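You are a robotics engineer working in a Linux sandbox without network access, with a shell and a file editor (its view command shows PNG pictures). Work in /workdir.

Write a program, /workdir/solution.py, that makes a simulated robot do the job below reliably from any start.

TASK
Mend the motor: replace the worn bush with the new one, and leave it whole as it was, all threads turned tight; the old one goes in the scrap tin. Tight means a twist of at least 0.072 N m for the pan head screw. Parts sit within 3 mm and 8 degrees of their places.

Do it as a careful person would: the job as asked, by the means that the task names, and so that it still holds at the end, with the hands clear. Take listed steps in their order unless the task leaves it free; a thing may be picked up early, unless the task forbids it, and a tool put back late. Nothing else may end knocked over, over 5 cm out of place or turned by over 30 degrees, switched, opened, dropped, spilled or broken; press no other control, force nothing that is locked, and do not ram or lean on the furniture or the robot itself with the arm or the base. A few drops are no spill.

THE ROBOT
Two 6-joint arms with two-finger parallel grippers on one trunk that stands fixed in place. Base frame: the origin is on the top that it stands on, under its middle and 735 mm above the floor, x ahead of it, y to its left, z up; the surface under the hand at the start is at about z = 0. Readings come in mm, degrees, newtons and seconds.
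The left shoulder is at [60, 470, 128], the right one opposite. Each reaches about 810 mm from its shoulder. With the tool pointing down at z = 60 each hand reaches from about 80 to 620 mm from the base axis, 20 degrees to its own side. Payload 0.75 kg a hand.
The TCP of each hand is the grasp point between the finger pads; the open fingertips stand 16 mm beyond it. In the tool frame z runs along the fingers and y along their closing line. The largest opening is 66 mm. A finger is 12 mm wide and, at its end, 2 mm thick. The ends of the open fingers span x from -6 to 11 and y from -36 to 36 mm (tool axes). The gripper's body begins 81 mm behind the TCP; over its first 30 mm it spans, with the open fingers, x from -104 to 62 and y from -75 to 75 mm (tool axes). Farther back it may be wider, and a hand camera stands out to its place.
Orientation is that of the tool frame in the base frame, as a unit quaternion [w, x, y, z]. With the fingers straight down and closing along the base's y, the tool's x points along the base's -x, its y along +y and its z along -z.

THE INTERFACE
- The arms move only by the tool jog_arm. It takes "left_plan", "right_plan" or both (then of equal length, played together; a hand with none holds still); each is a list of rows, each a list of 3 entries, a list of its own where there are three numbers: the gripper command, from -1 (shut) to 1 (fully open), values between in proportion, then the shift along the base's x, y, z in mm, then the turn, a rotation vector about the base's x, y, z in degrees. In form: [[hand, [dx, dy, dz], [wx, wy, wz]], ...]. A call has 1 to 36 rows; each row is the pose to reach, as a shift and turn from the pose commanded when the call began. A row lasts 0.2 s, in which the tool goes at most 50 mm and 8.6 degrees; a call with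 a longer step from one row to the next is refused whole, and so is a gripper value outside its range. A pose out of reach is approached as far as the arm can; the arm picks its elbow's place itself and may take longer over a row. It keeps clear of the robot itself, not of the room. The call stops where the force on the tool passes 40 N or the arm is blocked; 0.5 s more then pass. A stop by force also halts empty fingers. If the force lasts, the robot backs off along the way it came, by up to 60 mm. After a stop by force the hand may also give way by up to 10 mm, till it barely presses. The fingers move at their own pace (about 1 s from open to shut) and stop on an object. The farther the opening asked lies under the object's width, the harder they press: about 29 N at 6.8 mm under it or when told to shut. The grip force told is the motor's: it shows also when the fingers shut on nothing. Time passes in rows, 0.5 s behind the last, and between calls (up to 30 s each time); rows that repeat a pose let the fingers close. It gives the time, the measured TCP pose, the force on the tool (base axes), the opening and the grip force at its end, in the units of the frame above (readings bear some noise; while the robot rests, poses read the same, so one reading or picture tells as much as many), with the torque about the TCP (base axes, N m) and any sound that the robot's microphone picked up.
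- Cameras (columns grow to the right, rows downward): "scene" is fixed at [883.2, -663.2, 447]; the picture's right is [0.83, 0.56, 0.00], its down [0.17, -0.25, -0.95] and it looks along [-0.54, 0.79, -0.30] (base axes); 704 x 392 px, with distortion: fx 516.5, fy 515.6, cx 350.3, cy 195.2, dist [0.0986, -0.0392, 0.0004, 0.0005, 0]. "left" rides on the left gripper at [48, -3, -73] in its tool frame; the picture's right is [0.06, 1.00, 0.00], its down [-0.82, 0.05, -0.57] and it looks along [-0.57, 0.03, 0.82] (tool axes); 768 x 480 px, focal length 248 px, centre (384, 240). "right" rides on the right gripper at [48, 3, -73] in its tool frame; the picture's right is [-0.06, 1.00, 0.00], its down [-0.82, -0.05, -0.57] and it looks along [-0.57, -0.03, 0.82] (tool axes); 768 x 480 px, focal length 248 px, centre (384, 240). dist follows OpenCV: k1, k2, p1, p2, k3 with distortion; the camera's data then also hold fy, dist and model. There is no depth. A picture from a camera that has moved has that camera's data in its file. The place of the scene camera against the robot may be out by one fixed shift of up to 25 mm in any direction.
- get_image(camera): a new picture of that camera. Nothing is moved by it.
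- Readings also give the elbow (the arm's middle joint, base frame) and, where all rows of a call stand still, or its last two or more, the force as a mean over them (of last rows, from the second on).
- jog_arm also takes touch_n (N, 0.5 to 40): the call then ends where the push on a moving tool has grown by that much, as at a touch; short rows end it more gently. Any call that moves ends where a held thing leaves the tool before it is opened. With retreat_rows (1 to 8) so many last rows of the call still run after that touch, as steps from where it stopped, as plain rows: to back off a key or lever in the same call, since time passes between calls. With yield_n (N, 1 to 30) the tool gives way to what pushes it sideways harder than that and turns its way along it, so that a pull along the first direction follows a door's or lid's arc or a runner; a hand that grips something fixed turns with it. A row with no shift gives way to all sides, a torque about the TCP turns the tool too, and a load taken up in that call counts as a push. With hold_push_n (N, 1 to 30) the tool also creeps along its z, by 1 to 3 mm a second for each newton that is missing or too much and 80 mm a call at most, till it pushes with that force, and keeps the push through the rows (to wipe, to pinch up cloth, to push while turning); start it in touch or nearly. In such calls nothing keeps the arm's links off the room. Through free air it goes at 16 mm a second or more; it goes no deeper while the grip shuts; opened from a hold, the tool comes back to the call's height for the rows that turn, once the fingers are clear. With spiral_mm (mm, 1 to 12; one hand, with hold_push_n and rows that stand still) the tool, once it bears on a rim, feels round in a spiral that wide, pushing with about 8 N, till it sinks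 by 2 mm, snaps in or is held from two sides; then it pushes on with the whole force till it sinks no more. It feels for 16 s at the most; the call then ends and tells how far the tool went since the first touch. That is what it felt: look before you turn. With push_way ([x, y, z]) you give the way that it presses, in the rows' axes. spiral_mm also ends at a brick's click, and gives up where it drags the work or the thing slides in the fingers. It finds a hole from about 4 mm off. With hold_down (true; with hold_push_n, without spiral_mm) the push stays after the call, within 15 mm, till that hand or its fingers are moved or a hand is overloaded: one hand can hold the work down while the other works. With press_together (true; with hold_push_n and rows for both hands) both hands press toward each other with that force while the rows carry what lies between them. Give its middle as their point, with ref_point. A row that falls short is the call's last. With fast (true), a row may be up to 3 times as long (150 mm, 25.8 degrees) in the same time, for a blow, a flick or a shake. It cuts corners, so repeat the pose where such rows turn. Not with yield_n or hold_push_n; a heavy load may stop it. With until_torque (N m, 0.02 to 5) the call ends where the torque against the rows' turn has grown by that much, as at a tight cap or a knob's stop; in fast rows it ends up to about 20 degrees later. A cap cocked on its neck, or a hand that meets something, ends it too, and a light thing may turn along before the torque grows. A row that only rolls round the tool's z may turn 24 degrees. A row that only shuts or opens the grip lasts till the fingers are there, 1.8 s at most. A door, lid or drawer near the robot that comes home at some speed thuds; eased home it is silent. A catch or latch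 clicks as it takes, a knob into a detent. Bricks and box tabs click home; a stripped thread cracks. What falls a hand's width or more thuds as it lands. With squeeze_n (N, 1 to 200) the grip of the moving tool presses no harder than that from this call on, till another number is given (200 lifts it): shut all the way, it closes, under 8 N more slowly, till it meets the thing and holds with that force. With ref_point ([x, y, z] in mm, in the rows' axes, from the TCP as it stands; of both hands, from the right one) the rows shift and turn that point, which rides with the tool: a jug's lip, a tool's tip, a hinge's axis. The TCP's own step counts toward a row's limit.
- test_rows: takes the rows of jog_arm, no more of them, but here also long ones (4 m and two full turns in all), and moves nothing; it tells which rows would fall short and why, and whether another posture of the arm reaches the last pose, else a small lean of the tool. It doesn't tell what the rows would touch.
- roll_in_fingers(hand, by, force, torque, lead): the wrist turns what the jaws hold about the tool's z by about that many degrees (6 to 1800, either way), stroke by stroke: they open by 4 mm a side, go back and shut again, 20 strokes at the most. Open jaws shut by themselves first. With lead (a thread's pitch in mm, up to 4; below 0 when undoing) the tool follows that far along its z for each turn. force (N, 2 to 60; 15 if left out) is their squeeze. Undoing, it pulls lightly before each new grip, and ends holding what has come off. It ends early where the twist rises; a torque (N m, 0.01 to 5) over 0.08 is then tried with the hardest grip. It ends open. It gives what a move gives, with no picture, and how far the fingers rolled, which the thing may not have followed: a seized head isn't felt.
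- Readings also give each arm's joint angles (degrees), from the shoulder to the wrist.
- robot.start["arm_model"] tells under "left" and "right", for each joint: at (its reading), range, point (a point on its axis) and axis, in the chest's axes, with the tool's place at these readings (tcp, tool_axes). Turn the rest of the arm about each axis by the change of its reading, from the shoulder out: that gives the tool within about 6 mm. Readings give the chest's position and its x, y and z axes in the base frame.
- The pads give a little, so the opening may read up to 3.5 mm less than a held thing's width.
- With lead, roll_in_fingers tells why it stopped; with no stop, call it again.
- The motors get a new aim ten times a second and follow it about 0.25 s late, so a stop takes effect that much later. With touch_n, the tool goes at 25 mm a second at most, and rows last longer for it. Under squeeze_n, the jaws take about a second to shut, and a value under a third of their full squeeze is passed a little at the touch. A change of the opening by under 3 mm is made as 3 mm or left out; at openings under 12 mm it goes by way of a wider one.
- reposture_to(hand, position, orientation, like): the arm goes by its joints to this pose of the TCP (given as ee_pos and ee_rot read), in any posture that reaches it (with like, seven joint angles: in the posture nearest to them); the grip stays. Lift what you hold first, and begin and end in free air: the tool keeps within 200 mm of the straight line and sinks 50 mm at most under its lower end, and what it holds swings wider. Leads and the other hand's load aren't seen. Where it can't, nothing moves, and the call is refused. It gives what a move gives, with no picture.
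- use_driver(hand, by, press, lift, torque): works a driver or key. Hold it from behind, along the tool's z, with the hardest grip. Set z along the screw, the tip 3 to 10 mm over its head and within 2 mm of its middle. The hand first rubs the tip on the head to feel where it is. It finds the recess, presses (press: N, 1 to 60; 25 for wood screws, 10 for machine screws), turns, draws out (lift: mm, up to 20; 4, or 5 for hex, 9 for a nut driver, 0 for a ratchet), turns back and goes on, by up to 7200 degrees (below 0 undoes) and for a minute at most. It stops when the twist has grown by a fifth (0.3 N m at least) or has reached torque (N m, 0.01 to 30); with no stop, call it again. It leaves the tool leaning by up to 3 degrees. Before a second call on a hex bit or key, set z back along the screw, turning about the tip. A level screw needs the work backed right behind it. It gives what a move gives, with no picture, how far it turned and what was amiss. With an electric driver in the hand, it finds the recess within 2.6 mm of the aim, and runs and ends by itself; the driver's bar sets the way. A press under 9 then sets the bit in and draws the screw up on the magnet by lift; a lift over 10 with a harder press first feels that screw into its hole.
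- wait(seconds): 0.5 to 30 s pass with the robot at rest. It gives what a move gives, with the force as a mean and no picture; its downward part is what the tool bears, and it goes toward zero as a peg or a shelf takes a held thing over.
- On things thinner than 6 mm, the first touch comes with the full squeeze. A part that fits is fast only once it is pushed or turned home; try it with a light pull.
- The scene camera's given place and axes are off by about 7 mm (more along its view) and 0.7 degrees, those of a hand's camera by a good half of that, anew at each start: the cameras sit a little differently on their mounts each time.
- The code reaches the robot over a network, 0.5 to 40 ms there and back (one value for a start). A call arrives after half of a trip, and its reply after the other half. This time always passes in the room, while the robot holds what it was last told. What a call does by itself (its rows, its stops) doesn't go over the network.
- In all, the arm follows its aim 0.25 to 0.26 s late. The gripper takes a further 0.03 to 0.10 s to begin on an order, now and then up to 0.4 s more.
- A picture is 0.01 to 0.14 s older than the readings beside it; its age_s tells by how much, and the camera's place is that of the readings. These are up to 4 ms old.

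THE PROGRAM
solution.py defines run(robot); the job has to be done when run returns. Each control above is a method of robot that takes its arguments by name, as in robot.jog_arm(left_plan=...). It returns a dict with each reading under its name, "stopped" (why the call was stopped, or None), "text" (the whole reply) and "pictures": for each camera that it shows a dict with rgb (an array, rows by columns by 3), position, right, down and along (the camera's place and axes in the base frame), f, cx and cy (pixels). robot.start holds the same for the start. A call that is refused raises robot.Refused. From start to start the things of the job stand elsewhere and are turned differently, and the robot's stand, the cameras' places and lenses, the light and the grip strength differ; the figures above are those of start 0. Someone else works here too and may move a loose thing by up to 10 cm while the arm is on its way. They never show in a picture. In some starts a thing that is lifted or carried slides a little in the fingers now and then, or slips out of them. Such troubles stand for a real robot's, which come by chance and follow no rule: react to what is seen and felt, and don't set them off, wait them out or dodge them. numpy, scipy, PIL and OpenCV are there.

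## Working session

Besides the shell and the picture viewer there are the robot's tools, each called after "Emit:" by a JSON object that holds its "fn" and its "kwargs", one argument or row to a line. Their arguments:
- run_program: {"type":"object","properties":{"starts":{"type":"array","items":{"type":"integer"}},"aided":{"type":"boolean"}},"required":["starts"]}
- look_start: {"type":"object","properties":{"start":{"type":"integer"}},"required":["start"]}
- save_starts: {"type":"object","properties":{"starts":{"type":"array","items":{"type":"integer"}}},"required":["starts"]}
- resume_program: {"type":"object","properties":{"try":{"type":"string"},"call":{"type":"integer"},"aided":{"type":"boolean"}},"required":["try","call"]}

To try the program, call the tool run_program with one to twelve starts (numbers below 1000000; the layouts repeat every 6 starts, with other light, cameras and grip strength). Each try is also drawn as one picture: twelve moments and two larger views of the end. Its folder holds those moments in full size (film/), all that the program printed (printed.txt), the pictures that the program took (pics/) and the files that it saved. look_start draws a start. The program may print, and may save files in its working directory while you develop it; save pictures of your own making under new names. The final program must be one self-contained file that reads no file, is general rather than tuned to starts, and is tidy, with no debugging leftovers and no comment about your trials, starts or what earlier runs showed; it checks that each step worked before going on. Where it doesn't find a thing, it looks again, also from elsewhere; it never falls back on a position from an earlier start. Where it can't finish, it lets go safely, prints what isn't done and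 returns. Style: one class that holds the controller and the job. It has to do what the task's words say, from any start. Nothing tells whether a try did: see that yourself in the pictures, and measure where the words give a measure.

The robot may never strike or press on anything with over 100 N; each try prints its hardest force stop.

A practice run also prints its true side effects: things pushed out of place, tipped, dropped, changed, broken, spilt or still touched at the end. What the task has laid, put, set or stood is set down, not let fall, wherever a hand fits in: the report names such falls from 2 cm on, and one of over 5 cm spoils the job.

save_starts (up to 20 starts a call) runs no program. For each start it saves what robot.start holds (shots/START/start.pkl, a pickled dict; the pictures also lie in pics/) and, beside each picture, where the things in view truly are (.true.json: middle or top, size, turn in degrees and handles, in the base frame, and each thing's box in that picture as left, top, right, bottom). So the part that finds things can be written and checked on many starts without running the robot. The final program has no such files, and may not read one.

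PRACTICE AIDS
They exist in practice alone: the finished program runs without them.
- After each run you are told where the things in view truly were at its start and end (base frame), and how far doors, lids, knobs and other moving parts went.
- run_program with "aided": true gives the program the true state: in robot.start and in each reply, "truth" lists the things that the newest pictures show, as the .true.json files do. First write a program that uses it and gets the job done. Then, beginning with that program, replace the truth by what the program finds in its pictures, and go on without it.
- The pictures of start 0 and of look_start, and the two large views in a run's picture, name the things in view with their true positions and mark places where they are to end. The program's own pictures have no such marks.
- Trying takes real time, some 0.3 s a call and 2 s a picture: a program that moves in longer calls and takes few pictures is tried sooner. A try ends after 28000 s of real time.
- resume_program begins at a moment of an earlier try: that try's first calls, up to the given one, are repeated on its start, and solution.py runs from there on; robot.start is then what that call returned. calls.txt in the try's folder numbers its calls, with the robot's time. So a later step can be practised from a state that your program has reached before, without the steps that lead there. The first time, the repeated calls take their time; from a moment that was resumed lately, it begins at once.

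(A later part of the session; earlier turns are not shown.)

```bash
cd /workdir && for n in 132 133 135 137 138 140 142 143; do echo == $n; awk '/FORCED/{f=1} f' runs/065_start$n/log.txt | grep -E "standing|cap lift|stray|lying|SLIPPED|MISSED|VERDICT|screw in hand|Error|Unfin" | cut -c1-100 | tr '\n' ';' | cut -c1-1500; echo; done
```

```text
== 132
[830 1266s] standing [0.37 0.45 0.15 0.93];[834 1269s] standing [0.38 0.5  0.21 0.94];[844 1279s] cap lift [-0.46  0.31 18.41] [-0.7, 0.2, -2.6];[862 1302s] stray 0.64 [  4.78 -45.95   0.1 ] -109.37;[886 1341s] stray 0.5 [22.32 16.04  0.03] 150.85;[893 1349s] lying screw 0.51 [ 551.91 -197.66   15.5 ] [-0.98  0.21  0.  ];[905 1369s] screw in hand [-2.49 -0.   27.02] [ 0.53  0.   -0.85] 7.8;[925 1397s] stray 0.52 [-46.65  -0.83  -0.31] 146.51;[953 1441s] stray 0.52 [30.47  9.46  0.17] -44.55;[960 1449s] lying screw 0.56 [ 553.14 -200.99   15.5 ] [-1.  0.  0.];[970 1467s] screw in hand [-2.92 -0.   27.01] [ 0.54  0.   -0.84] 7.8;[997 1502s] stray 0.51 [22.99 16.23  0.03] 151.01;[1006 1516s] GRASP MISSED screw 12.0;[1015 1528s] stray 0.5 [22.85 15.73 -0.07] 150.74;[1022 1540s] GRASP MISSED screw 10.8;[1031 1553s] stray 0.45 [25.02  1.5   0.14] -137.68;[1048 1579s] SLIPPED screw [ 534.69 -318.1   194.58] 11.8;[1089 1625s] stray 0.49 [25.55 -0.06  0.14] -128.79;[1117 1670s] stray -0.04 [-33.06 -10.93  -0.19] -92.87;[1124 1677s] lying screw 0.48 [ 549.35 -186.97   15.5 ] [-0.1   0.99  0.  ];[1146 1710s] stray -0.05 [-8.05 33.38 -0.08] -4.87;[1153 1717s] lying screw 0.57 [ 552.34 -194.29   15.5 ] [-1.  0.  0.];[1164 1736s] screw in hand [-2.09 -0.   27.55] [ 0.53  0.   -0.85] 7.8;[1187 1772s] stray 0.01 [-17.78  13.71  -0.07] -154.65;[1246 1836s] VERDICT [-0.5  -0.5  -0.75  0.  ] [3.04 4.23 3.76 3.51];[1255 1847s] standing [0.9  0.92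 0.94 0.89];

== 133
[715 1154s] standing [0.28 0.93 0.86 0.87];[719 1156s] standing [0.29 0.92 0.86 0.87];[728 1166s] cap lift [-0.37  0.26 14.85] [0.4, 0.3, -3.7];[745 1188s] stray 0.35 [-28.36 -10.52  -0.17] 110.24;[752 1202s] GRASP MISSED screw 11.5;[761 1215s] stray 0.5 [-21.33 -15.74  -0.05] -16.87;[776 1234s] GRASP MISSED screw 12.2;[785 1245s] stray 0.36 [-28.28 -10.63  -0.1 ] 110.58;[792 1259s] GRASP MISSED screw 11.5;[801 1272s] stray 0.38 [-28.44 -11.26  -0.12] 112.3;[808 1286s] GRASP MISSED screw 11.5;[817 1300s] stray 0.08 [-34.68 -37.38  -0.04] 77.41;[871 1358s] VERDICT [-0.72 -0.83 -0.77  4.21] [5.6 5.6 5.6 5.6];[889 1373s] VERDICT [-0.25  0.   -0.5   0.5 ] [3.09 3.27 2.87 3.5 ];[898 1384s] standing [0.93 0.93 0.87 0.82];

== 135
[766 1226s] standing [0.42 0.95 0.53 0.91];[770 1229s] standing [0.37 0.95 0.55 0.93];[780 1239s] cap lift [ 0.05  0.62 20.02] [0.6, 1.1, -3.1];[797 1261s] stray 0.66 [-46.14  -7.03  -0.06] 161.91;[820 1299s] stray 0.47 [  0.73 -26.21   0.22] 146.03;[827 1307s] lying screw 0.5 [ 553.51 -190.72   15.5 ] [-0.96  0.28  0.  ];[837 1325s] screw in hand [-1.49 -0.   27.12] [ 0.53  0.   -0.85] 7.9;[857 1352s] stray 0.54 [  1.47 -25.92   0.22] 146.27;[867 1368s] SLIPPED screw [ 510.41 -346.61  200.59] 11.0;[875 1379s] stray 0.49 [  0.96 -26.18   0.29] 146.69;[883 1393s] SLIPPED screw [ 511.87 -346.99  198.62] 11.7;[891 1404s] stray 0.45 [  1.37 -26.09   0.31] 147.64;[899 1418s] SLIPPED screw [ 512.83 -349.7   201.92] 11.0;[907 1429s] stray 0.48 [  1.74 -25.66   0.21] 148.03;[916 1444s] SLIPPED screw [ 512.49 -347.82  198.9 ] 11.5;[924 1455s] stray 0.45 [  1.69 -26.06   0.27] 148.35;[933 1470s] SLIPPED screw [ 512.77 -346.95  199.56] 11.0;[941 1480s] stray 0.44 [  2.03 -25.56   0.26] 148.73;[949 1494s] GRASP MISSED screw 11.2;[958 1506s] stray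 0.0 [55.16 -1.91  0.15] 85.35;[1012 1566s] VERDICT [0.25 0.19 0.5  0.  ] [5.2  5.6  5.52 5.59];[1022 1580s] standing [0.91 0.96 0.94 0.91];

== 137
[737 1198s] standing [0.95 0.44 0.93 0.92];[741 1201s] standing [0.9  0.55 0.78 0.89];[750 1210s] cap lift [-0.83  0.03 18.93] [0.1, 1.0, -2.5];[767 1233s] stray 0.54 [30.3  10.39  0.04] -42.45;[778 1249s] GRASP MISSED screw 11.3;[787 1262s] stray 0.04 [-11.22  36.79  -0.13] 50.77;[836 1317s] VERDICT [-0.75 -0.75 -1.    2.5 ] [3.09 3.26 3.4  2.95];[856 1334s] VERDICT [-1.   -0.87 -1.01 -0.86] [5.6 5.6 5.6 5.6];[865 1345s] standing [0.93 0.92 0.91 0.88];

== 138
[734 1197s] standing [0.88 0.26 0.2  0.9 ];[738 1200s] standing [0.9  0.27 0.18 0.88];[746 1209s] cap lift [-0.31  0.35 20.18] [-0.6, 0.4, -2.4];[764 1232s] stray 0.63 [  7.41 -45.64   0.08] -106.15;[787 1272s] stray 0.51 [25.56  1.75  0.16] -130.91;[794 1280s] lying screw 0.42 [ 548.06 -195.32   15.5 ] [-1.  0.  0.];[806 1300s] screw in hand [-1.82  0.   27.25] [ 0.53 -0.   -0.85] 7.8;[832 1338s] stray 0.53 [25.46  2.24  0.19] -129.8;[845 1360s] GRASP MISSED screw 12.1;[854 1375s] stray 0.5 [24.96  3.    0.15] -128.57;[863 1392s] GRASP MISSED screw 11.7;[872 1408s] stray 0.5 [24.9   3.62  0.21] -126.74;[882 1427s] GRASP MISSED screw 12.1;[891 1442s] stray 0.51 [25.61  4.    0.12] -126.69;[902 1461s] GRASP MISSED screw 11.3;[911 1476s] stray 0.5 [25.38  3.97  0.13] -125.63;[921 1495s] GRASP MISSED screw 11.3;[930 1510s] stray 0.51 [25.41  4.11  0.13] -125.42;[942 1531s] GRASP MISSED screw 11.7;[951 1546s] stray 0.52 [25.32  4.78  0.19] -123.96;[961 1564s] GRASP MISSED screw 11.7;[970 1580s] stray 0.5 [24.72  5.61  0.16] -122.27;[978 1596s] GRASP MISSED screw 12.1;[987 1611s] stray 0.52 [25.11  6.07  0.12] -120.98;[998 1630s] GRASP MISSED screw 10.9;[1007 1646s] stray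 0.48 [25.04  6.52  0.18] -119.98;[1022 1669s] GRASP MISSED screw 11.3;[1031 1684s] stray 0.55 [21.58  9.34  0.1 ] -138.95;[1048 1709s] GRASP MISSED screw 12.1;[1070 1737s] stray 0.61 [19.37 11.3   0.12] -145.59;[1085 1761s] GRASP MISSED screw 12.5;[1094 1777s] stray 0.64 [19.32 11.34  0.13] -145.69;[1122 1820s] s

== 140
[823 1281s] standing [0.94 0.58 0.75 0.6 ];[827 1284s] standing [0.93 0.51 0.8  0.53];[836 1294s] cap lift [ 0.51  0.58 18.39] [0.3, -0.2, -3.2];[853 1316s] stray 0.03 [-16.62  12.35  -0.09] -148.4;[912 1381s] VERDICT [-1.   -1.   -1.5   4.25] [4.1  4.77 4.34 4.52];[929 1395s] VERDICT [ 0.5 -2.  -1.5  1. ] [4.17 4.67 4.39 4.45];[960 1423s] VERDICT [-1.   -0.75 -1.5   0.  ] [3.51 4.2  3.68 4.03];[969 1434s] standing [0.93 0.95 0.94 0.92];

== 142
[792 1264s] standing [0.56 0.5  0.51 0.48];[796 1267s] standing [0.54 0.39 0.47 0.57];[804 1276s] cap lift [ 1.52  2.58 21.19] [0.1, 1.4, -2.4];[822 1299s] stray 0.56 [-47.09  -3.84  -0.35] 158.95;[846 1339s] stray 0.62 [-21.3   41.73  -0.53] 143.0;[853 1347s] lying screw 0.43 [ 547.97 -200.02   15.5 ] [-1.  0.  0.];[865 1368s] screw in hand [-2.37 -0.   28.04] [ 0.53  0.   -0.85] 7.8;[888 1397s] stray 0.54 [21.52 13.87  0.04] 164.09;[896 1410s] GRASP MISSED screw 11.9;[905 1422s] stray 0.56 [ -0.2  -25.81   0.18] 143.46;[915 1437s] GRASP MISSED screw 11.7;[924 1450s] stray 0.61 [-24.44  40.4   -0.67] 153.59;[951 1494s] stray 0.54 [  1.25 -25.9    0.24] 145.87;[958 1502s] lying screw 0.53 [ 549.07 -198.25   15.5 ] [-0.96  0.28  0.  ];[969 1522s] screw in hand [-2.43 -0.   27.71] [ 0.53  0.   -0.85] 8.0;[991 1552s] stray 0.55 [  1.61 -26.36   0.15] 147.01;[1003 1569s] GRASP MISSED screw 11.7;[1012 1581s] stray 0.54 [  2.52 -25.71   0.23] 148.69;[1020 1597s] SLIPPED screw [ 507.93 -355.16  201.98] 11.7;[1028 1608s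] stray 0.53 [29.11 12.28  0.21] -42.41;[1036 1622s] GRASP MISSED screw 11.1;[1045 1635s] stray 0.55 [  4.04 -25.21   0.17] 147.7;[1056 1651s] GRASP MISSED screw 11.7;[1065 1664s] stray 0.55 [  4.65 -25.08   0.25] 149.05;[1075 1680s] SLIPPED screw [ 511.01 -356.38  205.73] 11.6;[1083 1691s] stray 0.52 [  4.68 -25.03   0.23] 149.14;[1092 1706s] GRASP MISSED screw 11.6;[1101 1718s] stray 0.56 [  5.08 -24.98   0.23] 150.22;[1110 1732s] GRASP MISSED screw 12.1;[1119 1745s]

== 143
[678 1177s] standing [0.92 0.95 0.29 0.89];[682 1179s] standing [0.93 0.93 0.33 0.92];[691 1189s] cap lift [ 0.15  0.82 21.43] [-0.2, 1.0, -3.3];[709 1212s] stray 0.63 [  7.77 -45.6    0.3 ] -105.58;[732 1251s] stray 0.01 [-34.67 -11.8   -0.17] -97.6;[739 1259s] lying screw 0.54 [ 545.52 -194.27   15.5 ] [-1.    0.07  0.  ];[755 1283s] screw in hand [-1.84  0.   27.87] [ 0.54 -0.   -0.84] 7.8;[774 1310s] stray 0.01 [-34.78 -12.76  -0.18] -97.94;[823 1364s] VERDICT [-0.25  4.25  1.75  0.  ] [3.87 5.6  4.79 5.18];[838 1376s] VERDICT [ 0.   0.  -0.5  0.5] [2.49 3.94 3.12 3.31];[847 1387s] standing [0.86 0.94 0.93 0.88];
```

```bash
cd /workdir && for n in 134 139 141; do echo == $n; awk '/FORCED/{f=1} f' runs/065_start$n/log.txt | grep -E "standing|cap lift|stray|lying|SLIPPED|MISSED|VERDICT|screw in hand|Error|Unfin|view|set down" | cut -c1-110 | head -64; done
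```

```text
== 134
[804 1293s] view 82 right tip [434.53 -47.04 181.96] gap 46.9
[804 1293s] standing [0.55 0.69 0.72 0.95]
[808 1296s] view 83 right tip [431.29 -45.27 178.45] gap 46.9
[808 1296s] standing [0.47 0.71 0.7  0.94]
[815 1303s] view 84 right tip [430.43 -48.5  124.01] gap 29.2
[816 1305s] cap lift [ 0.66  0.13 19.36] [0.6, -0.1, -2.7]
[820 1316s] set down cap's boss [ 2.93 -0.37  0.36] [0.0, 0.4, 2.7]
[826 1321s] view 85 right tip [ 505.15 -319.09  120.71] gap 47.0
[833 1327s] view 86 right tip [ 480.45 -313.52  100.97] gap 66.0
[833 1327s] stray 0.59 [41.   21.5   0.19] 52.81
[846 1351s] set down screw [-2.04 -0.16 -0.09] [-8.9, -4.9, 6.4]
[855 1362s] view 87 right tip [ 481.17 -313.84  101.55] gap 65.5
[855 1362s] stray 0.56 [ 13.47 -21.61   0.15] 76.83
[862 1369s] view 88 right tip [ 526.46 -188.11   45.17] gap 65.5
[862 1369s] lying screw 0.45 [ 551.24 -188.83   15.5 ] [-0.96  0.28  0.  ]
[874 1390s] screw in hand [-3.13  0.   27.63] [ 0.54  0.   -0.84] 7.8
[880 1402s] view 89 right tip [ 538.86 -308.97   97.36] gap 7.8
[899 1426s] view 90 right tip [ 479.97 -311.34  101.23] gap 66.0
[899 1426s] stray 0.5 [ 13.16 -21.27   0.17] 76.9
[911 1445s] GRASP MISSED screw 11.5
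[920 1460s] view 91 right tip [ 479.77 -311.69   99.52] gap 65.5
[920 1460s] stray 0.56 [ 11.21 -20.86   0.11] 88.81
[936 1483s] GRASP MISSED screw 11.5
[945 1497s] view 92 right tip [ 480.7  -313.14  100.64] gap 66.0
[945 1497s] stray 0.54 [ 11.28 -20.87   0.13] 88.99
[959 1517s] GRASP MISSED screw 11.8
[968 1532s] view 93 right tip [ 478.61 -311.88   98.38] gap 65.8
[968 1532s] stray 0.54 [ 12.57 -21.28   0.15] 80.31
[983 1554s] GRASP MISSED screw 11.9
[992 1568s] view 94 right tip [ 480.72 -310.52   99.92] gap 65.9
[992 1568s] stray 0.58 [  9.57 -20.53   0.15] 91.4
[1008 1590s] GRASP MISSED screw 11.8
[1017 1604s] view 95 right tip [ 480.22 -312.87  100.79] gap 65.8
[1017 1604s] stray 0.57 [  9.35 -21.     0.11] 91.52
[1033 1626s] GRASP MISSED screw 12.0
[1042 1640s] view 96 right tip [ 480.81 -311.03   99.89] gap 66.0
[1042 1640s] stray 0.58 [  9.6  -20.52   0.12] 91.57
[1059 1664s] GRASP MISSED screw 12.0
[1068 1677s] view 97 right tip [ 482.66 -313.98  100.18] gap 66.0
[1068 1677s] stray 0.54 [  9.64 -20.62   0.05] 91.62
[1083 1698s] GRASP MISSED screw 11.0
[1092 1712s] view 98 right tip [ 480.64 -312.39  101.38] gap 66.0
[1092 1712s] stray 0.57 [ 11.08 -21.27   0.09] 88.26
[1107 1734s] GRASP MISSED screw 11.8
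[1116 1748s] view 99 right tip [ 481.77 -314.8   101.63] gap 65.8
[1122 1754s] view 100 right tip [ 506.93 -319.13  117.43] gap 46.8
[1129 1760s] view 101 right tip [ 472.32 -300.92  101.59] gap 65.8
[1129 1760s] stray 0.65 [  7.39 -19.95   0.18] 99.53
[1144 1781s] GRASP MISSED screw 11.3
[1153 1795s] view 102 right tip [ 472.44 -302.1   101.4 ] gap 66.0
[1153 1795s] stray 0.66 [  7.57 -19.6    0.1 ] 99.65
[1169 1817s] GRASP MISSED screw 12.0
[1178 1831s] view 103 right tip [ 471.38 -301.07  101.4 ] gap 65.9
[1178 1831s] stray 0.66 [  7.34 -20.     0.12] 99.75
[1193 1852s] GRASP MISSED screw 11.9
[1202 1866s] view 104 right tip [ 471.65 -302.71  100.99] gap 65.9
[1202 1866s] stray 0.64 [  7.34 -20.03   0.13] 99.81
[1218 1888s] GRASP MISSED screw 11.2
[1227 1902s] view 105 right tip [ 470.69 -301.35  101.84] gap 66.0
[1227 1902s] stray 0.67 [  7.26 -20.04   0.17] 99.84
[1242 1923s] GRASP MISSED screw 12.1
[1251 1936s] view 106 right tip [ 472.04 -301.35  101.27] gap 66.0
[1251 1936s] stray 0.66 [  7.29 -20.03   0.11] 99.91
[1266 1958s] GRASP MISSED screw 11.6
== 139
[816 1261s] view 77 right tip [430.59 -42.17 180.78] gap 47.0
[816 1261s] standing [ 0.   -0.05  0.22  0.1 ]
[820 1264s] view 78 right tip [429.24 -46.09 183.87] gap 47.0
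[820 1264s] standing [-0.03 -0.04  0.18  0.1 ]
[834 1277s] view 79 right tip [428.76 -42.29 128.32] gap 29.5
[835 1279s] cap lift [ 0.93  0.58 17.82] [-1.4, -1.6, -2.8]
[839 1291s] set down cap's boss [0.24 1.66 0.19] [-4.7, -0.2, 10.8]
[845 1296s] view 80 right tip [ 499.7  -313.53  120.31] gap 47.5
[852 1301s] view 81 right tip [ 475.25 -306.99  102.83] gap 66.0
[852 1301s] stray 0.69 [-9.1  17.34 -0.18] -63.38
[867 1322s] GRASP MISSED screw 11.5
[876 1335s] view 82 right tip [ 474.24 -308.91  102.46] gap 65.5
[876 1335s] stray 0.68 [-9.55 17.51 -0.2 ] -63.42
[892 1357s] GRASP MISSED screw 11.8
[901 1370s] view 83 right tip [ 474.39 -307.03  102.89] gap 65.8
[901 1370s] stray 0.72 [-9.13 17.36 -0.14] -63.43
[916 1391s] GRASP MISSED screw 11.8
[925 1404s] view 84 right tip [ 475.19 -308.63  103.35] gap 65.8
[925 1404s] stray 0.66 [-9.75 17.1  -0.14] -63.47
[940 1425s] GRASP MISSED screw 11.8
[949 1438s] view 85 right tip [ 474.8  -310.41  101.93] gap 65.8
[949 1438s] stray 0.7 [-9.58 17.45 -0.11] -63.47
[965 1460s] GRASP MISSED screw 12.2
[974 1473s] view 86 right tip [ 475.18 -307.25  102.43] gap 66.0
[974 1473s] stray 0.72 [-9.17 17.35 -0.17] -63.67
[992 1497s] GRASP MISSED screw 12.0
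[1001 1510s] view 87 right tip [ 474.46 -310.19  100.22] gap 66.0
[1001 1510s] stray 0.69 [-9.64 17.48 -0.13] -63.77
[1017 1532s] GRASP MISSED screw 12.5
[1026 1545s] view 88 right tip [ 475.06 -309.    102.42] gap 66.0
[1026 1545s] stray 0.67 [-9.87 17.07 -0.14] -63.76
[1041 1566s] GRASP MISSED screw 12.2
[1050 1579s] view 89 right tip [ 475.46 -305.49  101.34] gap 66.0
[1050 1579s] stray 0.7 [-9.42 16.95 -0.16] -63.79
[1065 1600s] GRASP MISSED screw 12.5
[1074 1613s] view 90 right tip [ 475.51 -310.3   101.7 ] gap 65.5
[1074 1613s] stray 0.64 [-9.87 17.04 -0.14] -63.82
[1090 1635s] GRASP MISSED screw 12.2
[1099 1648s] view 91 right tip [ 476.01 -308.36  101.61] gap 66.0
[1099 1648s] stray 0.65 [-9.88 17.09 -0.11] -63.81
[1114 1669s] GRASP MISSED screw 12.0
[1123 1682s] view 92 right tip [ 474.26 -307.8   101.67] gap 66.0
[1123 1682s] stray 0.68 [-9.47 16.87 -0.16] -63.88
[1138 1703s] GRASP MISSED screw 12.5
[1147 1716s] view 93 right tip [ 473.39 -307.93  101.62] gap 65.5
[1147 1716s] stray 0.67 [-9.51 16.9  -0.13] -63.89
[1162 1737s] GRASP MISSED screw 12.0
[1171 1751s] view 94 right tip [ 474.14 -309.2   102.14] gap 66.0
[1171 1751s] stray 0.72 [-9.26 17.26 -0.15] -63.87
[1186 1772s] GRASP MISSED screw 11.8
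[1195 1785s] view 95 right tip [ 473.98 -306.27  100.76] gap 65.8
[1195 1785s] stray 0.7 [-9.26 17.36 -0.16] -63.96
[1210 1806s] GRASP MISSED screw 12.0
[1219 1819s] view 96 right tip [ 475.28 -309.76  100.53] gap 66.0
[1219 1819s] stray 0.68 [-9.65 17.48 -0.11] -63.98
[1234 1840s] GRASP MISSED screw 12.0
[1243 1853s] view 97 right tip [ 474.92 -308.73  101.75] gap 66.0
[1249 1858s] view 98 right tip [ 500.5  -314.91  117.39] gap 47.0
[1254 1862s] view 99 right tip [ 487.08 -304.72  102.38] gap 66.0
[1254 1862s] stray 0.65 [-9.59 17.2  -0.16] -63.99
[1270 1884s] GRASP MISSED screw 12.0
[1279 1897s] view 100 right tip [ 487.64 -306.32  101.97] gap 66.0
[1279 1897s] stray 0.66 [-9.32 17.59 -0.11] -64.07
[1295 1919s] GRASP MISSED screw 12.5
== 141
[725 1170s] view 68 right tip [439.52 -47.65 190.24] gap 46.9
[725 1170s] standing [ 0.93 -0.07 -0.09  0.08]
[729 1173s] view 69 right tip [435.83 -45.8  178.11] gap 46.9
[729 1173s] standing [ 0.89 -0.04  0.    0.1 ]
[737 1180s] view 70 right tip [434.72 -47.56 127.63] gap 29.0
[738 1182s] cap lift [ 0.58  0.47 19.62] [-0.3, -0.9, -2.9]
[742 1193s] set down cap's boss [ 1.74  2.14 -0.08] [0.4, 1.3, 4.9]
[748 1198s] view 71 right tip [ 508.13 -317.68  122.36] gap 47.2
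[755 1204s] view 72 right tip [ 485.31 -310.28  102.24] gap 66.0
[755 1204s] stray 0.61 [-15.71  29.46  -0.42] 110.86
[776 1232s] set down screw [2.79 2.03 1.93] [2.4, 1.3, 4.9]
[785 1242s] view 73 right tip [ 484.64 -311.52  102.2 ] gap 66.0
[785 1242s] stray 0.53 [  8.24 -45.15   0.44] -108.38
[792 1250s] view 74 right tip [ 531.22 -189.74   46.54] gap 66.0
[792 1250s] lying screw 0.57 [ 566.43 -190.56   15.5 ] [ 0.98 -0.21  0.  ]
[812 1285s] set down screw [0.62 0.42 0.44] [-0.7, -0.7, 8.0]
[821 1295s] view 75 right tip [ 483.4  -311.4   101.87] gap 65.7
[821 1295s] stray 0.58 [  8.75 -45.3    0.67] -104.27
[828 1302s] view 76 right tip [ 530.5  -190.43   46.28] gap 65.7
[828 1302s] lying screw 0.58 [ 559.55 -192.48   15.5 ] [-1.  0.  0.]
[838 1320s] screw in hand [-2.11 -0.   26.75] [ 0.53  0.   -0.85] 7.9
[844 1332s] view 77 right tip [ 495.78 -283.55   98.31] gap 7.9
[861 1350s] view 78 right tip [ 483.92 -311.28  101.76] gap 66.0
[861 1350s] stray 0.58 [  8.75 -45.32   0.5 ] -104.27
[877 1375s] set down screw [ 0.08 -0.69  4.22] [-3.9, -1.4, 7.8]
[886 1390s] view 79 right tip [ 483.8  -311.86  101.63] gap 66.0
[886 1390s] stray 0.44 [24.72  7.43  0.09] 139.36
[893 1398s] view 80 right tip [ 530.28 -189.69   45.11] gap 66.0
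[893 1398s] lying screw 0.61 [ 554.89 -192.71   15.5 ] [-0.98  0.21  0.  ]
[903 1416s] screw in hand [-1.92  0.   27.1 ] [ 0.53  0.   -0.85] 7.6
[909 1429s] view 81 right tip [ 520.83 -350.25  100.91] gap 7.9
[921 1442s] view 82 right tip [ 483.49 -311.19  102.85] gap 65.7
[921 1442s] stray 0.52 [24.42  2.74  0.16] -133.84
[932 1461s] GRASP MISSED screw 11.9
[941 1477s] view 83 right tip [ 484.79 -311.77  101.55] gap 66.0
[941 1477s] stray 0.54 [24.47  3.35  0.1 ] -132.45
[952 1496s] GRASP MISSED screw 11.2
[961 1512s] view 84 right tip [ 484.68 -309.9   101.34] gap 66.0
[961 1512s] stray 0.56 [24.85  4.24  0.08] -126.13
[970 1529s] GRASP MISSED screw 11.2
[979 1544s] view 85 right tip [ 484.74 -308.77  102.15] gap 66.0
[979 1544s] stray 0.52 [23.39  5.33  0.14] -132.78
[994 1567s] GRASP MISSED screw 11.6
[1003 1582s] view 86 right tip [ 485.68 -310.7   101.88] gap 66.0
[1003 1582s] stray 0.51 [23.    6.66  0.08] -134.95
[1018 1606s] GRASP MISSED screw 11.2
[1027 1621s] view 87 right tip [ 485.4  -311.24  101.34] gap 66.0
[1027 1621s] stray 0.53 [24.54  5.08  0.08] -123.01
[1037 1639s] GRASP MISSED screw 11.6
[1046 1654s] view 88 right tip [ 483.74 -309.31  102.13] gap 66.0
[1046 1654s] stray 0.54 [22.99  6.79  0.04] -134.67
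[1061 1678s] GRASP MISSED screw 12.2
[1070 1693s] view 89 right tip [ 483.88 -309.11  102.07] gap 66.0
[1076 1699s] view 90 right tip [ 508.34 -316.12  114.94] gap 46.9
[1084 1707s] view 91 right tip [ 559.26 -313.05   63.41] gap 29.0
[1089 1715s] set down cap's boss [-0.91 -2.03 -0.87] [-7.1, -0.3, 15.4]
[1095 1720s] view 92 right tip [ 507.23 -325.14  126.31] gap 47.2
[1102 1726s] view 93 right tip [ 482.21 -312.98  101.51] gap 66.0
[1102 1726s] stray 0.13 [42.72  1.3   0.34] -23.67
[1109 1734s] view 94 right tip [ 531.34 -188.68   47.38] gap 66.0
[1109 1734s] lying screw 0.0
[1115 1744s] view 95 right tip [ 459.3  -234.08  194.12] gap 66.0
[1115 1744s] lying screw 0.0
[1119 1747s] view 96 right tip [ 412.63 -176.31  194.15] gap 66.0
```

```bash
cd /workdir && wc -l dev/core.py && cat mk.sh && sed -n 1,420p dev/core.py
```

```text
1780 dev/core.py
#!/bin/bash
cd /workdir; cat dev/core.py dev/devtools.py dev/$1.py > solution.py; python3 -m py_compile solution.py
from collections import namedtuple
from contextlib import suppress

import cv2
import numpy as np
from scipy.ndimage import grey_closing, map_coordinates
from scipy.optimize import least_squares
from scipy.spatial.transform import Rotation

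HANDS = ("left", "right")
JOINTS = [0, 1, 3, 4, 5, 6]
UP = np.array([0.0, 0.0, 1.0])
DOWN = np.diag([-1.0, 1.0, -1.0])
FULL_GAP = 66.0
FULL_SQUEEZE = 6.8
TIP = np.array([0.0, 0.0, 16.0])
PAD = np.array([3.0, 0.0, 16.0])
CORNER = np.array([8.5, 0.0, 16.0])
WRIST_TO_TCP = 199.7
MAX_REACH = 596.0
CAMERA_AT = {"left": np.array([47.6, -2.8, -72.6]), "right": np.array([47.8, 2.8, -72.5])}
CAMERA_TURN = {"left": (-28.05, -26.47, 83.61), "right": (-26.9, -28.52, 90.19)}
TIP_CORNERS_X = (8.5, -1.9)
TAP_SCATTER = np.array([0.03, 0.05, 0.1, 0.09, 0.14, 0.1])
SOFTNESS = np.array([0.0, 0.016, 0.012, 0.04, 0.04, 0.0])

BOARD_Z = 12.0
LOW_Z = 75.0
SAFE_Z = 195.0
POST_Z = 111.6
CAP_Z = 115.0
SHAFT_Z = 162.0
CAP_HEIGHT = 41.0
CLEAR_Z = SHAFT_Z + 14
CAP_CLEAR_Z = SHAFT_Z + CAP_HEIGHT + 10
CAP_LEAN = 17.0
CAP_ROLL = -156.0
RING_LEAN = 18.0
SCREW_ANGLES = (225, 45, 315, 135)
SCREW_CIRCLE = 36.0
SCREW_LENGTH = 14.0
THREAD_LENGTH = 5.0
PITCH = 0.8
STROKE_LOSS = 10.0
THREAD_TURN = THREAD_LENGTH / PITCH * 360
# A torque stop goes by what exceeds the wrist's friction: at FIRM the true twist has already passed TIGHT.
# The strokes that follow aim for TIGHT as told by the stop itself, which is close to what the fingers can hold.
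FIRM = 0.05
TIGHT = 0.072
TIN_SIZE = (90.0, 110.0)
TIN_RIM_Z = 32.0
TIN_FLOOR_Z = 16.0

LOOKOUTS = ((410, -70), (400, -150), (350, -20), (480, -130), (420, -260), (330, -120))
SEARCH_SHIFTS = ((0, 0), (-50, 60), (-50, -60), (50, 0), (10, 120), (10, -120))
# Places of the fingertips for calibration: short of the cap, height over it, lean and roll.
CAP_VIEWS = {"right": ((10, 80, 14, 0), (10, 70, 12, 75), (25, 68, 8, 150), (0, 68, 17, 160), (10, 70, 20, 75),
                       (10, 70, 14, -60), (-10, 70, 30, 0), (110, 70, 25, 0), (25, 68, 8, -20)),
             "left": ((20, 80, 14, 0), (20, 70, 12, 75), (50, 68, 8, 150), (20, 70, 14, -60), (10, 70, 33, 0), (140, 70, 25, 0))}

# hold: height of the fingertips over the foot; opening: the gap at which they pass it, and pass between the posts;
# seat: height of the foot in the motor; lead: height of the first narrow bore over the foot;
# tint: logarithms of the wall's red/green, green/blue and brightness against the board's;
# mouth: the bore at the foot, if the two ends differ.
Ring = namedtuple("Ring", "name radius bore height hold opening soft seat lead tint mouth", defaults=[None] * 7)
SLINGER = Ring("oil slinger", 10.0, 4.5, 8.0, 3.4, 35.0, True, 110.0, 0.0, (0.6, -0.1, -0.88))
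RETAINER = Ring("bush retainer", 14.4, 5.0, 30.0, 15.0, 38.0, False, 80.0, 28.0, (0.02, 0.04, -0.35), 12.5)
FELT = Ring("felt ring", 11.0, 4.5, 8.0, 2.8, 36.0, True, 100.0, 0.0, (0.01, 0.21, -0.55))
WORN_BUSH = Ring("worn bush", 8.0, 4.6, 20.0, 12.0, 31.0, False, 80.0, 0.0, (0.08, 0.07, -0.95))
NEW_BUSH = Ring("new bush", 8.0, 4.4, 20.0, 12.0, 31.0, False, 80.0, 0.0, (0.19, 0.39, -0.6))
BOSS = Ring("cap's boss", 15.75, 12.5, 18.0, 10.0, 47.0)
SCREW_HEAD = Ring("screw", 4.4, 3.0, 3.5, 0.0, 17.0)
SCREW_ENDS = Ring("screw", 9.0, 0.0, 5.0, 0.0, 26.0)
TINT_SPREAD = (0.24, 0.22, 0.55)

# Where the parts are laid out, from the motor's axis. Both arms reach the bushes' place.
HAND_OVER = (-95, 95)
LAYOUT = {BOSS: (70, -272), SLINGER: (-55, -150), RETAINER: (-45, -215), FELT: (-55, -280),
          WORN_BUSH: HAND_OVER, NEW_BUSH: HAND_OVER}
# Each hand's free place for turning a fallen thing, and the way along which the tool has room to slant there.
STAGE = {"right": (120, -145), "left": (0, 190)}
STAGE_HEADING = -6.0

# A thing in the fingers, in the tool's frame.
Held = namedtuple("Held", "ring foot axis")
Cap = namedtuple("Cap", "top axes")


def turn(vector):
    """Rotation matrix of a rotation vector in degrees."""
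    return cv2.Rodrigues(np.radians(np.asarray(vector, float)))[0]


def turn_of(matrix):
    """Rotation vector in degrees of a rotation matrix."""
    return Rotation.from_matrix(matrix).as_rotvec(degrees=True)


def about_z(angle):
    return turn([0, 0, angle])


def unit(vector):
    vector = np.asarray(vector, float)
    return vector / np.linalg.norm(vector, axis=-1, keepdims=True)


def polar(radius, angle, z=0.0):
    angle = np.radians(angle)
    return np.stack(np.broadcast_arrays(radius * np.cos(angle), radius * np.sin(angle), z), -1).astype(float)


def bearing(vector):
    return float(np.degrees(np.arctan2(vector[1], vector[0])))


def wrap(angle, period=360.0):
    return (angle + period / 2) % period - period / 2


def leaning(heading, lean, roll=0.0):
    """Tool axes that lean toward a heading; at roll 0 the camera is behind the fingers."""
    return about_z(heading) @ turn([0, -lean, 0]) @ DOWN @ about_z(roll)


def level_grid(reach, step):
    steps = np.arange(-reach, reach + step / 2, step)
    return np.stack(np.meshgrid(steps, steps, [0.0]), -1)[:, :, 0]


def sample(image, pixels):
    return map_coordinates(image, [pixels[..., 1], pixels[..., 0]], order=1, mode="nearest")


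def project(view, points):
    local = (np.asarray(points, float) - view["at"]) @ view["axes"]
    return local[..., :2] / np.maximum(local[..., 2:], 1e-3) * view["f"] + view["centre"]


def in_sight(view, points):
    return (np.abs(project(view, points) - view["centre"]) < view["centre"]).all(-1)


def rays(view, pixels):
    flat = (np.asarray(pixels, float) - view["centre"]) / view["f"]
    return np.concatenate([flat, np.ones_like(flat[..., :1])], -1) @ view["axes"].T


def on_level(view, pixels, z):
    ray = rays(view, pixels)
    return view["at"] + ray * (z - view["at"][2]) / np.minimum(ray[..., 2:], -1e-6)


def colours(image, pixels):
    flat = pixels.reshape(-1, pixels.shape[-2], 2).astype(np.float32)
    return cv2.remap(image, flat, None, cv2.INTER_LINEAR, borderMode=cv2.BORDER_REPLICATE).reshape(*pixels.shape[:-1], 3)


def tones(view, points):
    """Logarithms of the colours seen at points."""
    return np.log(colours(view["rgb"], project(view, points)) + 25)


def hue(tone):
    return tone - tone.mean(-1, keepdims=True)


def contrast(image, pixels, steps):
    first, second = colours(image, pixels + steps), colours(image, pixels - steps)
    return np.linalg.norm(first - second, axis=-1), (first + second).mean(-1) / 2 + 25


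def likeness(patch, template):
    return cv2.matchTemplate(patch, template, cv2.TM_CCOEFF_NORMED).max()


def ring_outline(view, ring, foot, axis=UP, swell=0.0):
    """Pixels along a ring's visible edges, and the normals there. Takes many places at once."""
    foot = np.asarray(foot, float)[..., None, :]
    sight = view["at"] - foot
    near = unit(sight - (sight @ axis)[..., None] * axis)
    angle = np.radians(np.r_[0:360:15, 0:360:22.5, -60:61:15, [-87, 87] * 3])[:, None]
    radius = np.repeat([ring.radius + swell, ring.bore, ring.radius + swell], [24, 16, 15])[:, None]
    height = np.repeat([1, 0, 0.25, 0.5, 0.75], [40, 9, 2, 2, 2])[:, None] * ring.height
    outward = np.cos(angle) * near + np.sin(angle) * np.cross(axis, near)
    points = foot + radius * outward + height * axis
    along = np.cross(axis, outward)
    along[..., -6:, :] = axis
    pixels = project(view, points)
    return pixels, unit(project(view, points + 0.1 * along) - pixels + 1e-9)[..., ::-1] * [-1, 1]


def outline_score(image, view, ring, feet, axis=UP):
    """How well a ring's outline lies on the picture's edges, for each of many places."""
    pixels, normals = ring_outline(view, ring, feet, axis)
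    across, level = contrast(image, pixels, 1.5 * normals)
    along, _ = contrast(image, pixels, 1.5 * normals[..., ::-1] * [-1, 1])
    return np.sqrt(np.clip((across - 1.5 * along) / level, 0, 0.8)).mean(1)


def match_screw(points, evidence):
    """Lays a screw's shape over evidence (-1 to 1) that was sampled every half millimetre on a level grid.
    Gives the best score, the place of the head on the grid's level and the way from the tip to the head."""
    (along, across), best = np.moveaxis(level_grid(20, 0.5), -1, 0)[:2], (-np.inf,)
    ways = unit([points[0, 1] - points[0, 0], points[1, 0] - points[0, 0]])
    for cos, sin, _ in polar(1, np.arange(0, 360, 4)):
        back, side = -along * cos - across * sin, np.abs(across * cos - along * sin)
        shape = np.uint8((back > -2.2) & (back < 16) & (side < np.where(back < 2.2, 4.5, 2.5)))
        band = cv2.dilate(shape, np.ones((11, 11))) - cv2.dilate(shape, np.ones((3, 3)))
        score = (cv2.filter2D(np.float32(evidence), -1, np.float32(shape))
                 - cv2.filter2D(np.float32(evidence.clip(0)), -1, np.float32(band)) / 2) / shape.sum()
        best = max(best, (score.max(), np.unravel_index(score.argmax(), score.shape), (cos, sin) @ ways), key=lambda entry: entry[0])
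    score, cell, axis = best
    return score, points[cell], axis


VENTS = np.concatenate([
    polar(radius, sector + (np.arange(count) - (count - 1) / 2) * pitch)
    for sector in (0, 90, 180, 270)
    for radius, pitch, count in ((24.5, 22.0, 3), (34.0, 15.4, 4), (43.5, 13.0, 5))])
# Points on the open motor, from the foot of its axis: the shaft, the posts, the body and its box.
MOTOR_OUTLINE = np.concatenate([polar(0, 0, [130, SHAFT_Z]), polar(45, np.arange(45, 360, 90), POST_Z),
                                polar(48, np.arange(0, 360, 20), 75), polar(80, [165, 180, 195], 60)])


class Unfinished(Exception):
    """The job cannot go on."""


class Stopped(Unfinished):
    """A move through free air ended early."""


class Slipped(Unfinished):
    """A thing has left the fingers."""


class MotorRepair:
    def __init__(self, robot):
        self.robot = robot
        self.chain, self.shoulder = {}, {}
        chest = np.array(robot.start["chest position"], float)
        for hand in HANDS:
            model = robot.start["arm_model"][hand]
            left, _, right = np.linalg.svd(np.array(model["tool_axes"]).T)
            self.chain[hand] = dict(
                zero=np.array(model["at"])[JOINTS], limits=np.array(model["range"])[JOINTS],
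                points=np.array(model["point"])[JOINTS] + chest, axes=unit(np.array(model["axis"])[JOINTS]),
                tcp=np.array(model["tcp"]) + chest, tool=left @ right)
            self.shoulder[hand] = self.chain[hand]["points"][1]
        self.joints, self.reading, self.snaps = {}, None, 0
        self.note(robot.start)
        self.aim = {hand: self.joints[hand] + self.band(hand, self.joints[hand]).mean(0) for hand in HANDS}
        self.band_shift = {hand: np.zeros((2, 6)) for hand in HANDS}
        self.grip = {hand: 1.0 for hand in HANDS}
        self.errors = {hand: np.zeros(12) for hand in HANDS}
        self.load = {hand: None for hand in HANDS}
        self.motor, self.places, self.wood, self.loose_heads = None, {}, {}, None

    def log(self, *a):
        pass

    # ---------------------------------------------------------------- kinematics

    def forward(self, hand, joints):
        """TCP position, tool axes and Jacobian (mm and degrees per degree) at these joint angles."""
        chain = self.chain[hand]
        axes, shift, points, lines = np.eye(3), np.zeros(3), [], []
        for point, axis, angle in zip(chain["points"], chain["axes"], joints - chain["zero"]):
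            points.append(axes @ point + shift)
            lines.append(axes @ axis)
            axes = axes @ turn(axis * angle)
            shift = points[-1] - axes @ point
        position = axes @ chain["tcp"] + shift
        lines = np.array(lines)
        jacobian = np.vstack([np.radians(np.cross(lines, position - np.array(points))).T, lines.T])
        return position, axes @ chain["tool"], jacobian

    def inverse(self, hand, position, axes, joints):
        limits = self.chain[hand]["limits"] + [[4, -4]] * 6
        limits[2, 0] = 19.0
        weight = np.array([1, 1, 1, 3, 3, 3.0])
        for _ in range(60):
            now, now_axes, jacobian = self.forward(hand, joints)
            miss = np.r_[position - now, turn_of(axes @ now_axes.T)] * weight
            if np.linalg.norm(miss) < 0.01:
                break
            jacobian = jacobian * weight[:, None]
            step = np.linalg.solve(jacobian.T @ jacobian + 0.003 * np.eye(6), jacobian.T @ miss)
            joints = np.clip(joints + step * min(1, 10 / np.abs(step).max()), limits[:, 0], limits[:, 1])
        return joints, np.linalg.norm(miss)

    def note(self, reply):
        """Keeps a reply, and the joint angles that fit its coarse angles and its finer pose best."""
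        self.reading = reply
        self.snaps += "snap" in reply.get("text", "").partition("heard:")[2]
        for hand in HANDS:
            coarse = np.array(reply[hand + "_joint angles"], float)[JOINTS]
            position, axes, jacobian = self.forward(hand, coarse)
            read_axes = Rotation.from_quat(np.roll(reply[hand + "_ee_rot"], -1)).as_matrix()
            miss = np.r_[reply[hand + "_ee_pos"] - position, turn_of(read_axes @ axes.T)]
            weight = np.array([10, 10, 10, 15, 15, 15.0])
            self.joints[hand] = coarse + np.linalg.lstsq(
                np.vstack([jacobian * weight[:, None], 25 * np.eye(6)]), np.r_[miss * weight, np.zeros(6)], rcond=None)[0]
        return reply

    def pose(self, hand, point=TIP):
        """Where a point of the tool truly is, and the tool's true axes."""
        position, axes, _ = self.forward(hand, self.joints[hand] + self.errors[hand][:6])
        return position + axes @ point, axes

    def gap(self, hand):
        return self.reading[hand + "_finger_gap"]

    def attitude(self, hand, place, lean=0.0, roll=0.0):
        """Tool axes that lean away from the shoulder; at roll 0 the camera is on the shoulder's side."""
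        return leaning(bearing(place - self.shoulder[hand]), lean, roll)

    def facing_out(self, hand, place, lean):
        """Tool axes with the camera on the far side and the closing line level."""
        return leaning(bearing(place - self.shoulder[hand]) - 180 - CAP_ROLL, lean, 180)

    def least_lean(self, hand, place, reach=MAX_REACH):
        """The least lean with which the fingertips reach this place."""
        way = place - self.shoulder[hand]
        leans = np.arange(0.0, 70.0, 0.25)
        tool = polar(WRIST_TO_TCP + TIP[2], leans)
        return leans[np.argmax(np.hypot(np.linalg.norm(way[:2]) - tool[:, 1], way[2] + tool[:, 0]) <= reach)]

    # ---------------------------------------------------------------- motion

    def band(self, hand, joints):
        """How far each joint's aim leads it when it creeps down (row 0) or up (row 1) against friction."""
        position, axes, _ = self.forward(hand, joints)
        load = np.linalg.norm((position - WRIST_TO_TCP * axes[:, 2] - self.shoulder[hand])[:2]) - 400
        return np.array([[-0.25, -1.52 - 0.0058 * load, -1.05, -0.2, -0.3, -0.3],
                         [0.28, -0.32 - 0.0015 * load, 0.05, 0.2, 0.15, 0.35]])

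    def send(self, hand, aims, gaps=None, **options):
        """Plays a list of joint aims, and of finger openings if given, as rows of jog_arm. Tells whether all ran."""
        plan, last = [], self.aim[hand]
        for aim, gap in zip(aims, gaps or [None] * len(aims)):
            (before, before_axes, _), (after, after_axes, _) = self.forward(hand, last), self.forward(hand, aim)
            only_rolls = np.array_equal(aim[:5], last[:5])
            swing = np.linalg.norm(turn_of(after_axes @ before_axes.T)) / (23.5 if only_rolls else 8.2)
            count = int(max(np.linalg.norm(after - before) / 45, swing)) + 1
            plan += [(way, gap) for way in np.linspace(last, aim, count + 1)[1:]]
            last = aim
        for first in range(0, len(plan), 36):
            start, start_axes, _ = self.forward(hand, self.aim[hand])
            rows = []
            for aim, gap in plan[first:first + 36]:
                position, axes, _ = self.forward(hand, aim)
                if gap is not None:
                    self.grip[hand] = float(np.clip(2 * gap / FULL_GAP - 1, -1, 1))
                rows.append([self.grip[hand], (position - start).tolist(), turn_of(axes @ start_axes.T).tolist()])
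            reply = self.note(self.robot.jog_arm(**{hand + "_plan": rows}, **options))
            self.aim[hand] = aim
            if reply["stopped"]:
                self.log("STOP", reply["stopped"])
                self.hold_here(hand)
            self.check_loads(hand if "left the tool" in (reply["stopped"] or "") else None)
            if reply["stopped"]:
                return False
        return True

    def check_loads(self, emptied):
        """If a hand has lost its load, takes it clear with the fingers nearly shut and breaks off what is being done."""
        for hand, ring in self.load.items():
            if ring and (hand == emptied or not self.holds(hand, ring)):
                self.log("SLIPPED", ring.name, self.pose(hand)[0], self.gap(hand))
                self.let_go(hand, self.gap(hand) + 7)
                raise Slipped(f"the {ring.name} slipped out of the fingers")

    def hold_here(self, hand):
        """Gives the arm an absolute aim that holds it where it stands, after the robot moved the aim by itself."""
        self.band_shift[hand][:] = 0
        self.aim[hand] = self.joints[hand] + self.band(hand, self.joints[hand]).mean(0)
        self.fix_aim(hand)

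    def fix_aim(self, hand):
        position, axes, _ = self.forward(hand, self.aim[hand])
        try:
            self.note(self.robot.reposture_to(hand=hand, position=position.tolist(),
                                              orientation=np.roll(Rotation.from_matrix(axes).as_quat(), 1).tolist()))
        except self.robot.Refused as refusal:
            self.log("REFUSED", refusal)
            self.aim[hand] = self.joints[hand].copy()

    def learn_band(self, hand, before, heading):
        """Updates the friction band from how the joints followed a move through free air."""
        joints = self.joints[hand]
        lead = self.aim[hand] - joints - self.band(hand, joints)
        shift = self.band_shift[hand]
        for j in range(6):
            if heading[j]:
                side = int(heading[j] > 0)
                if (joints[j] - before[j]) * heading[j] > 0.5:
                    shift[:, j] += 0.4 * np.clip(lead[side, j] - shift[side, j], -1, 1)

    def follow(self, hand, poses, point=TIP, free=True):
        """Carries a point of the tool through poses, with the aim leading each joint by its friction.
        A free move is one that should touch nothing."""
        offsets = self.errors[hand][:6]
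        before = joints = self.joints[hand]
        lead = self.aim[hand] - joints
        anchor, heading, aims = joints.copy(), np.zeros(6), []
        for index, (place, axes) in enumerate(poses, 1):
            joints, miss = self.inverse(hand, place - axes @ point, axes, joints + offsets)
            joints = joints - offsets
            if miss > (2 if index == len(poses) else 25):
                raise Unfinished(f"a place is out of the {hand} arm's reach")
            moving = np.abs(joints - anchor) > 0.08
            heading[moving] = np.sign(joints - anchor)[moving]
            anchor[moving] = joints[moving]
            band = self.band(hand, joints) + self.band_shift[hand]
            lead = np.where(heading > 0, band[1], np.where(heading < 0, band[0], lead))
            aims.append(joints + lead)
        done = self.send(hand, aims)
        if free and not done:
```

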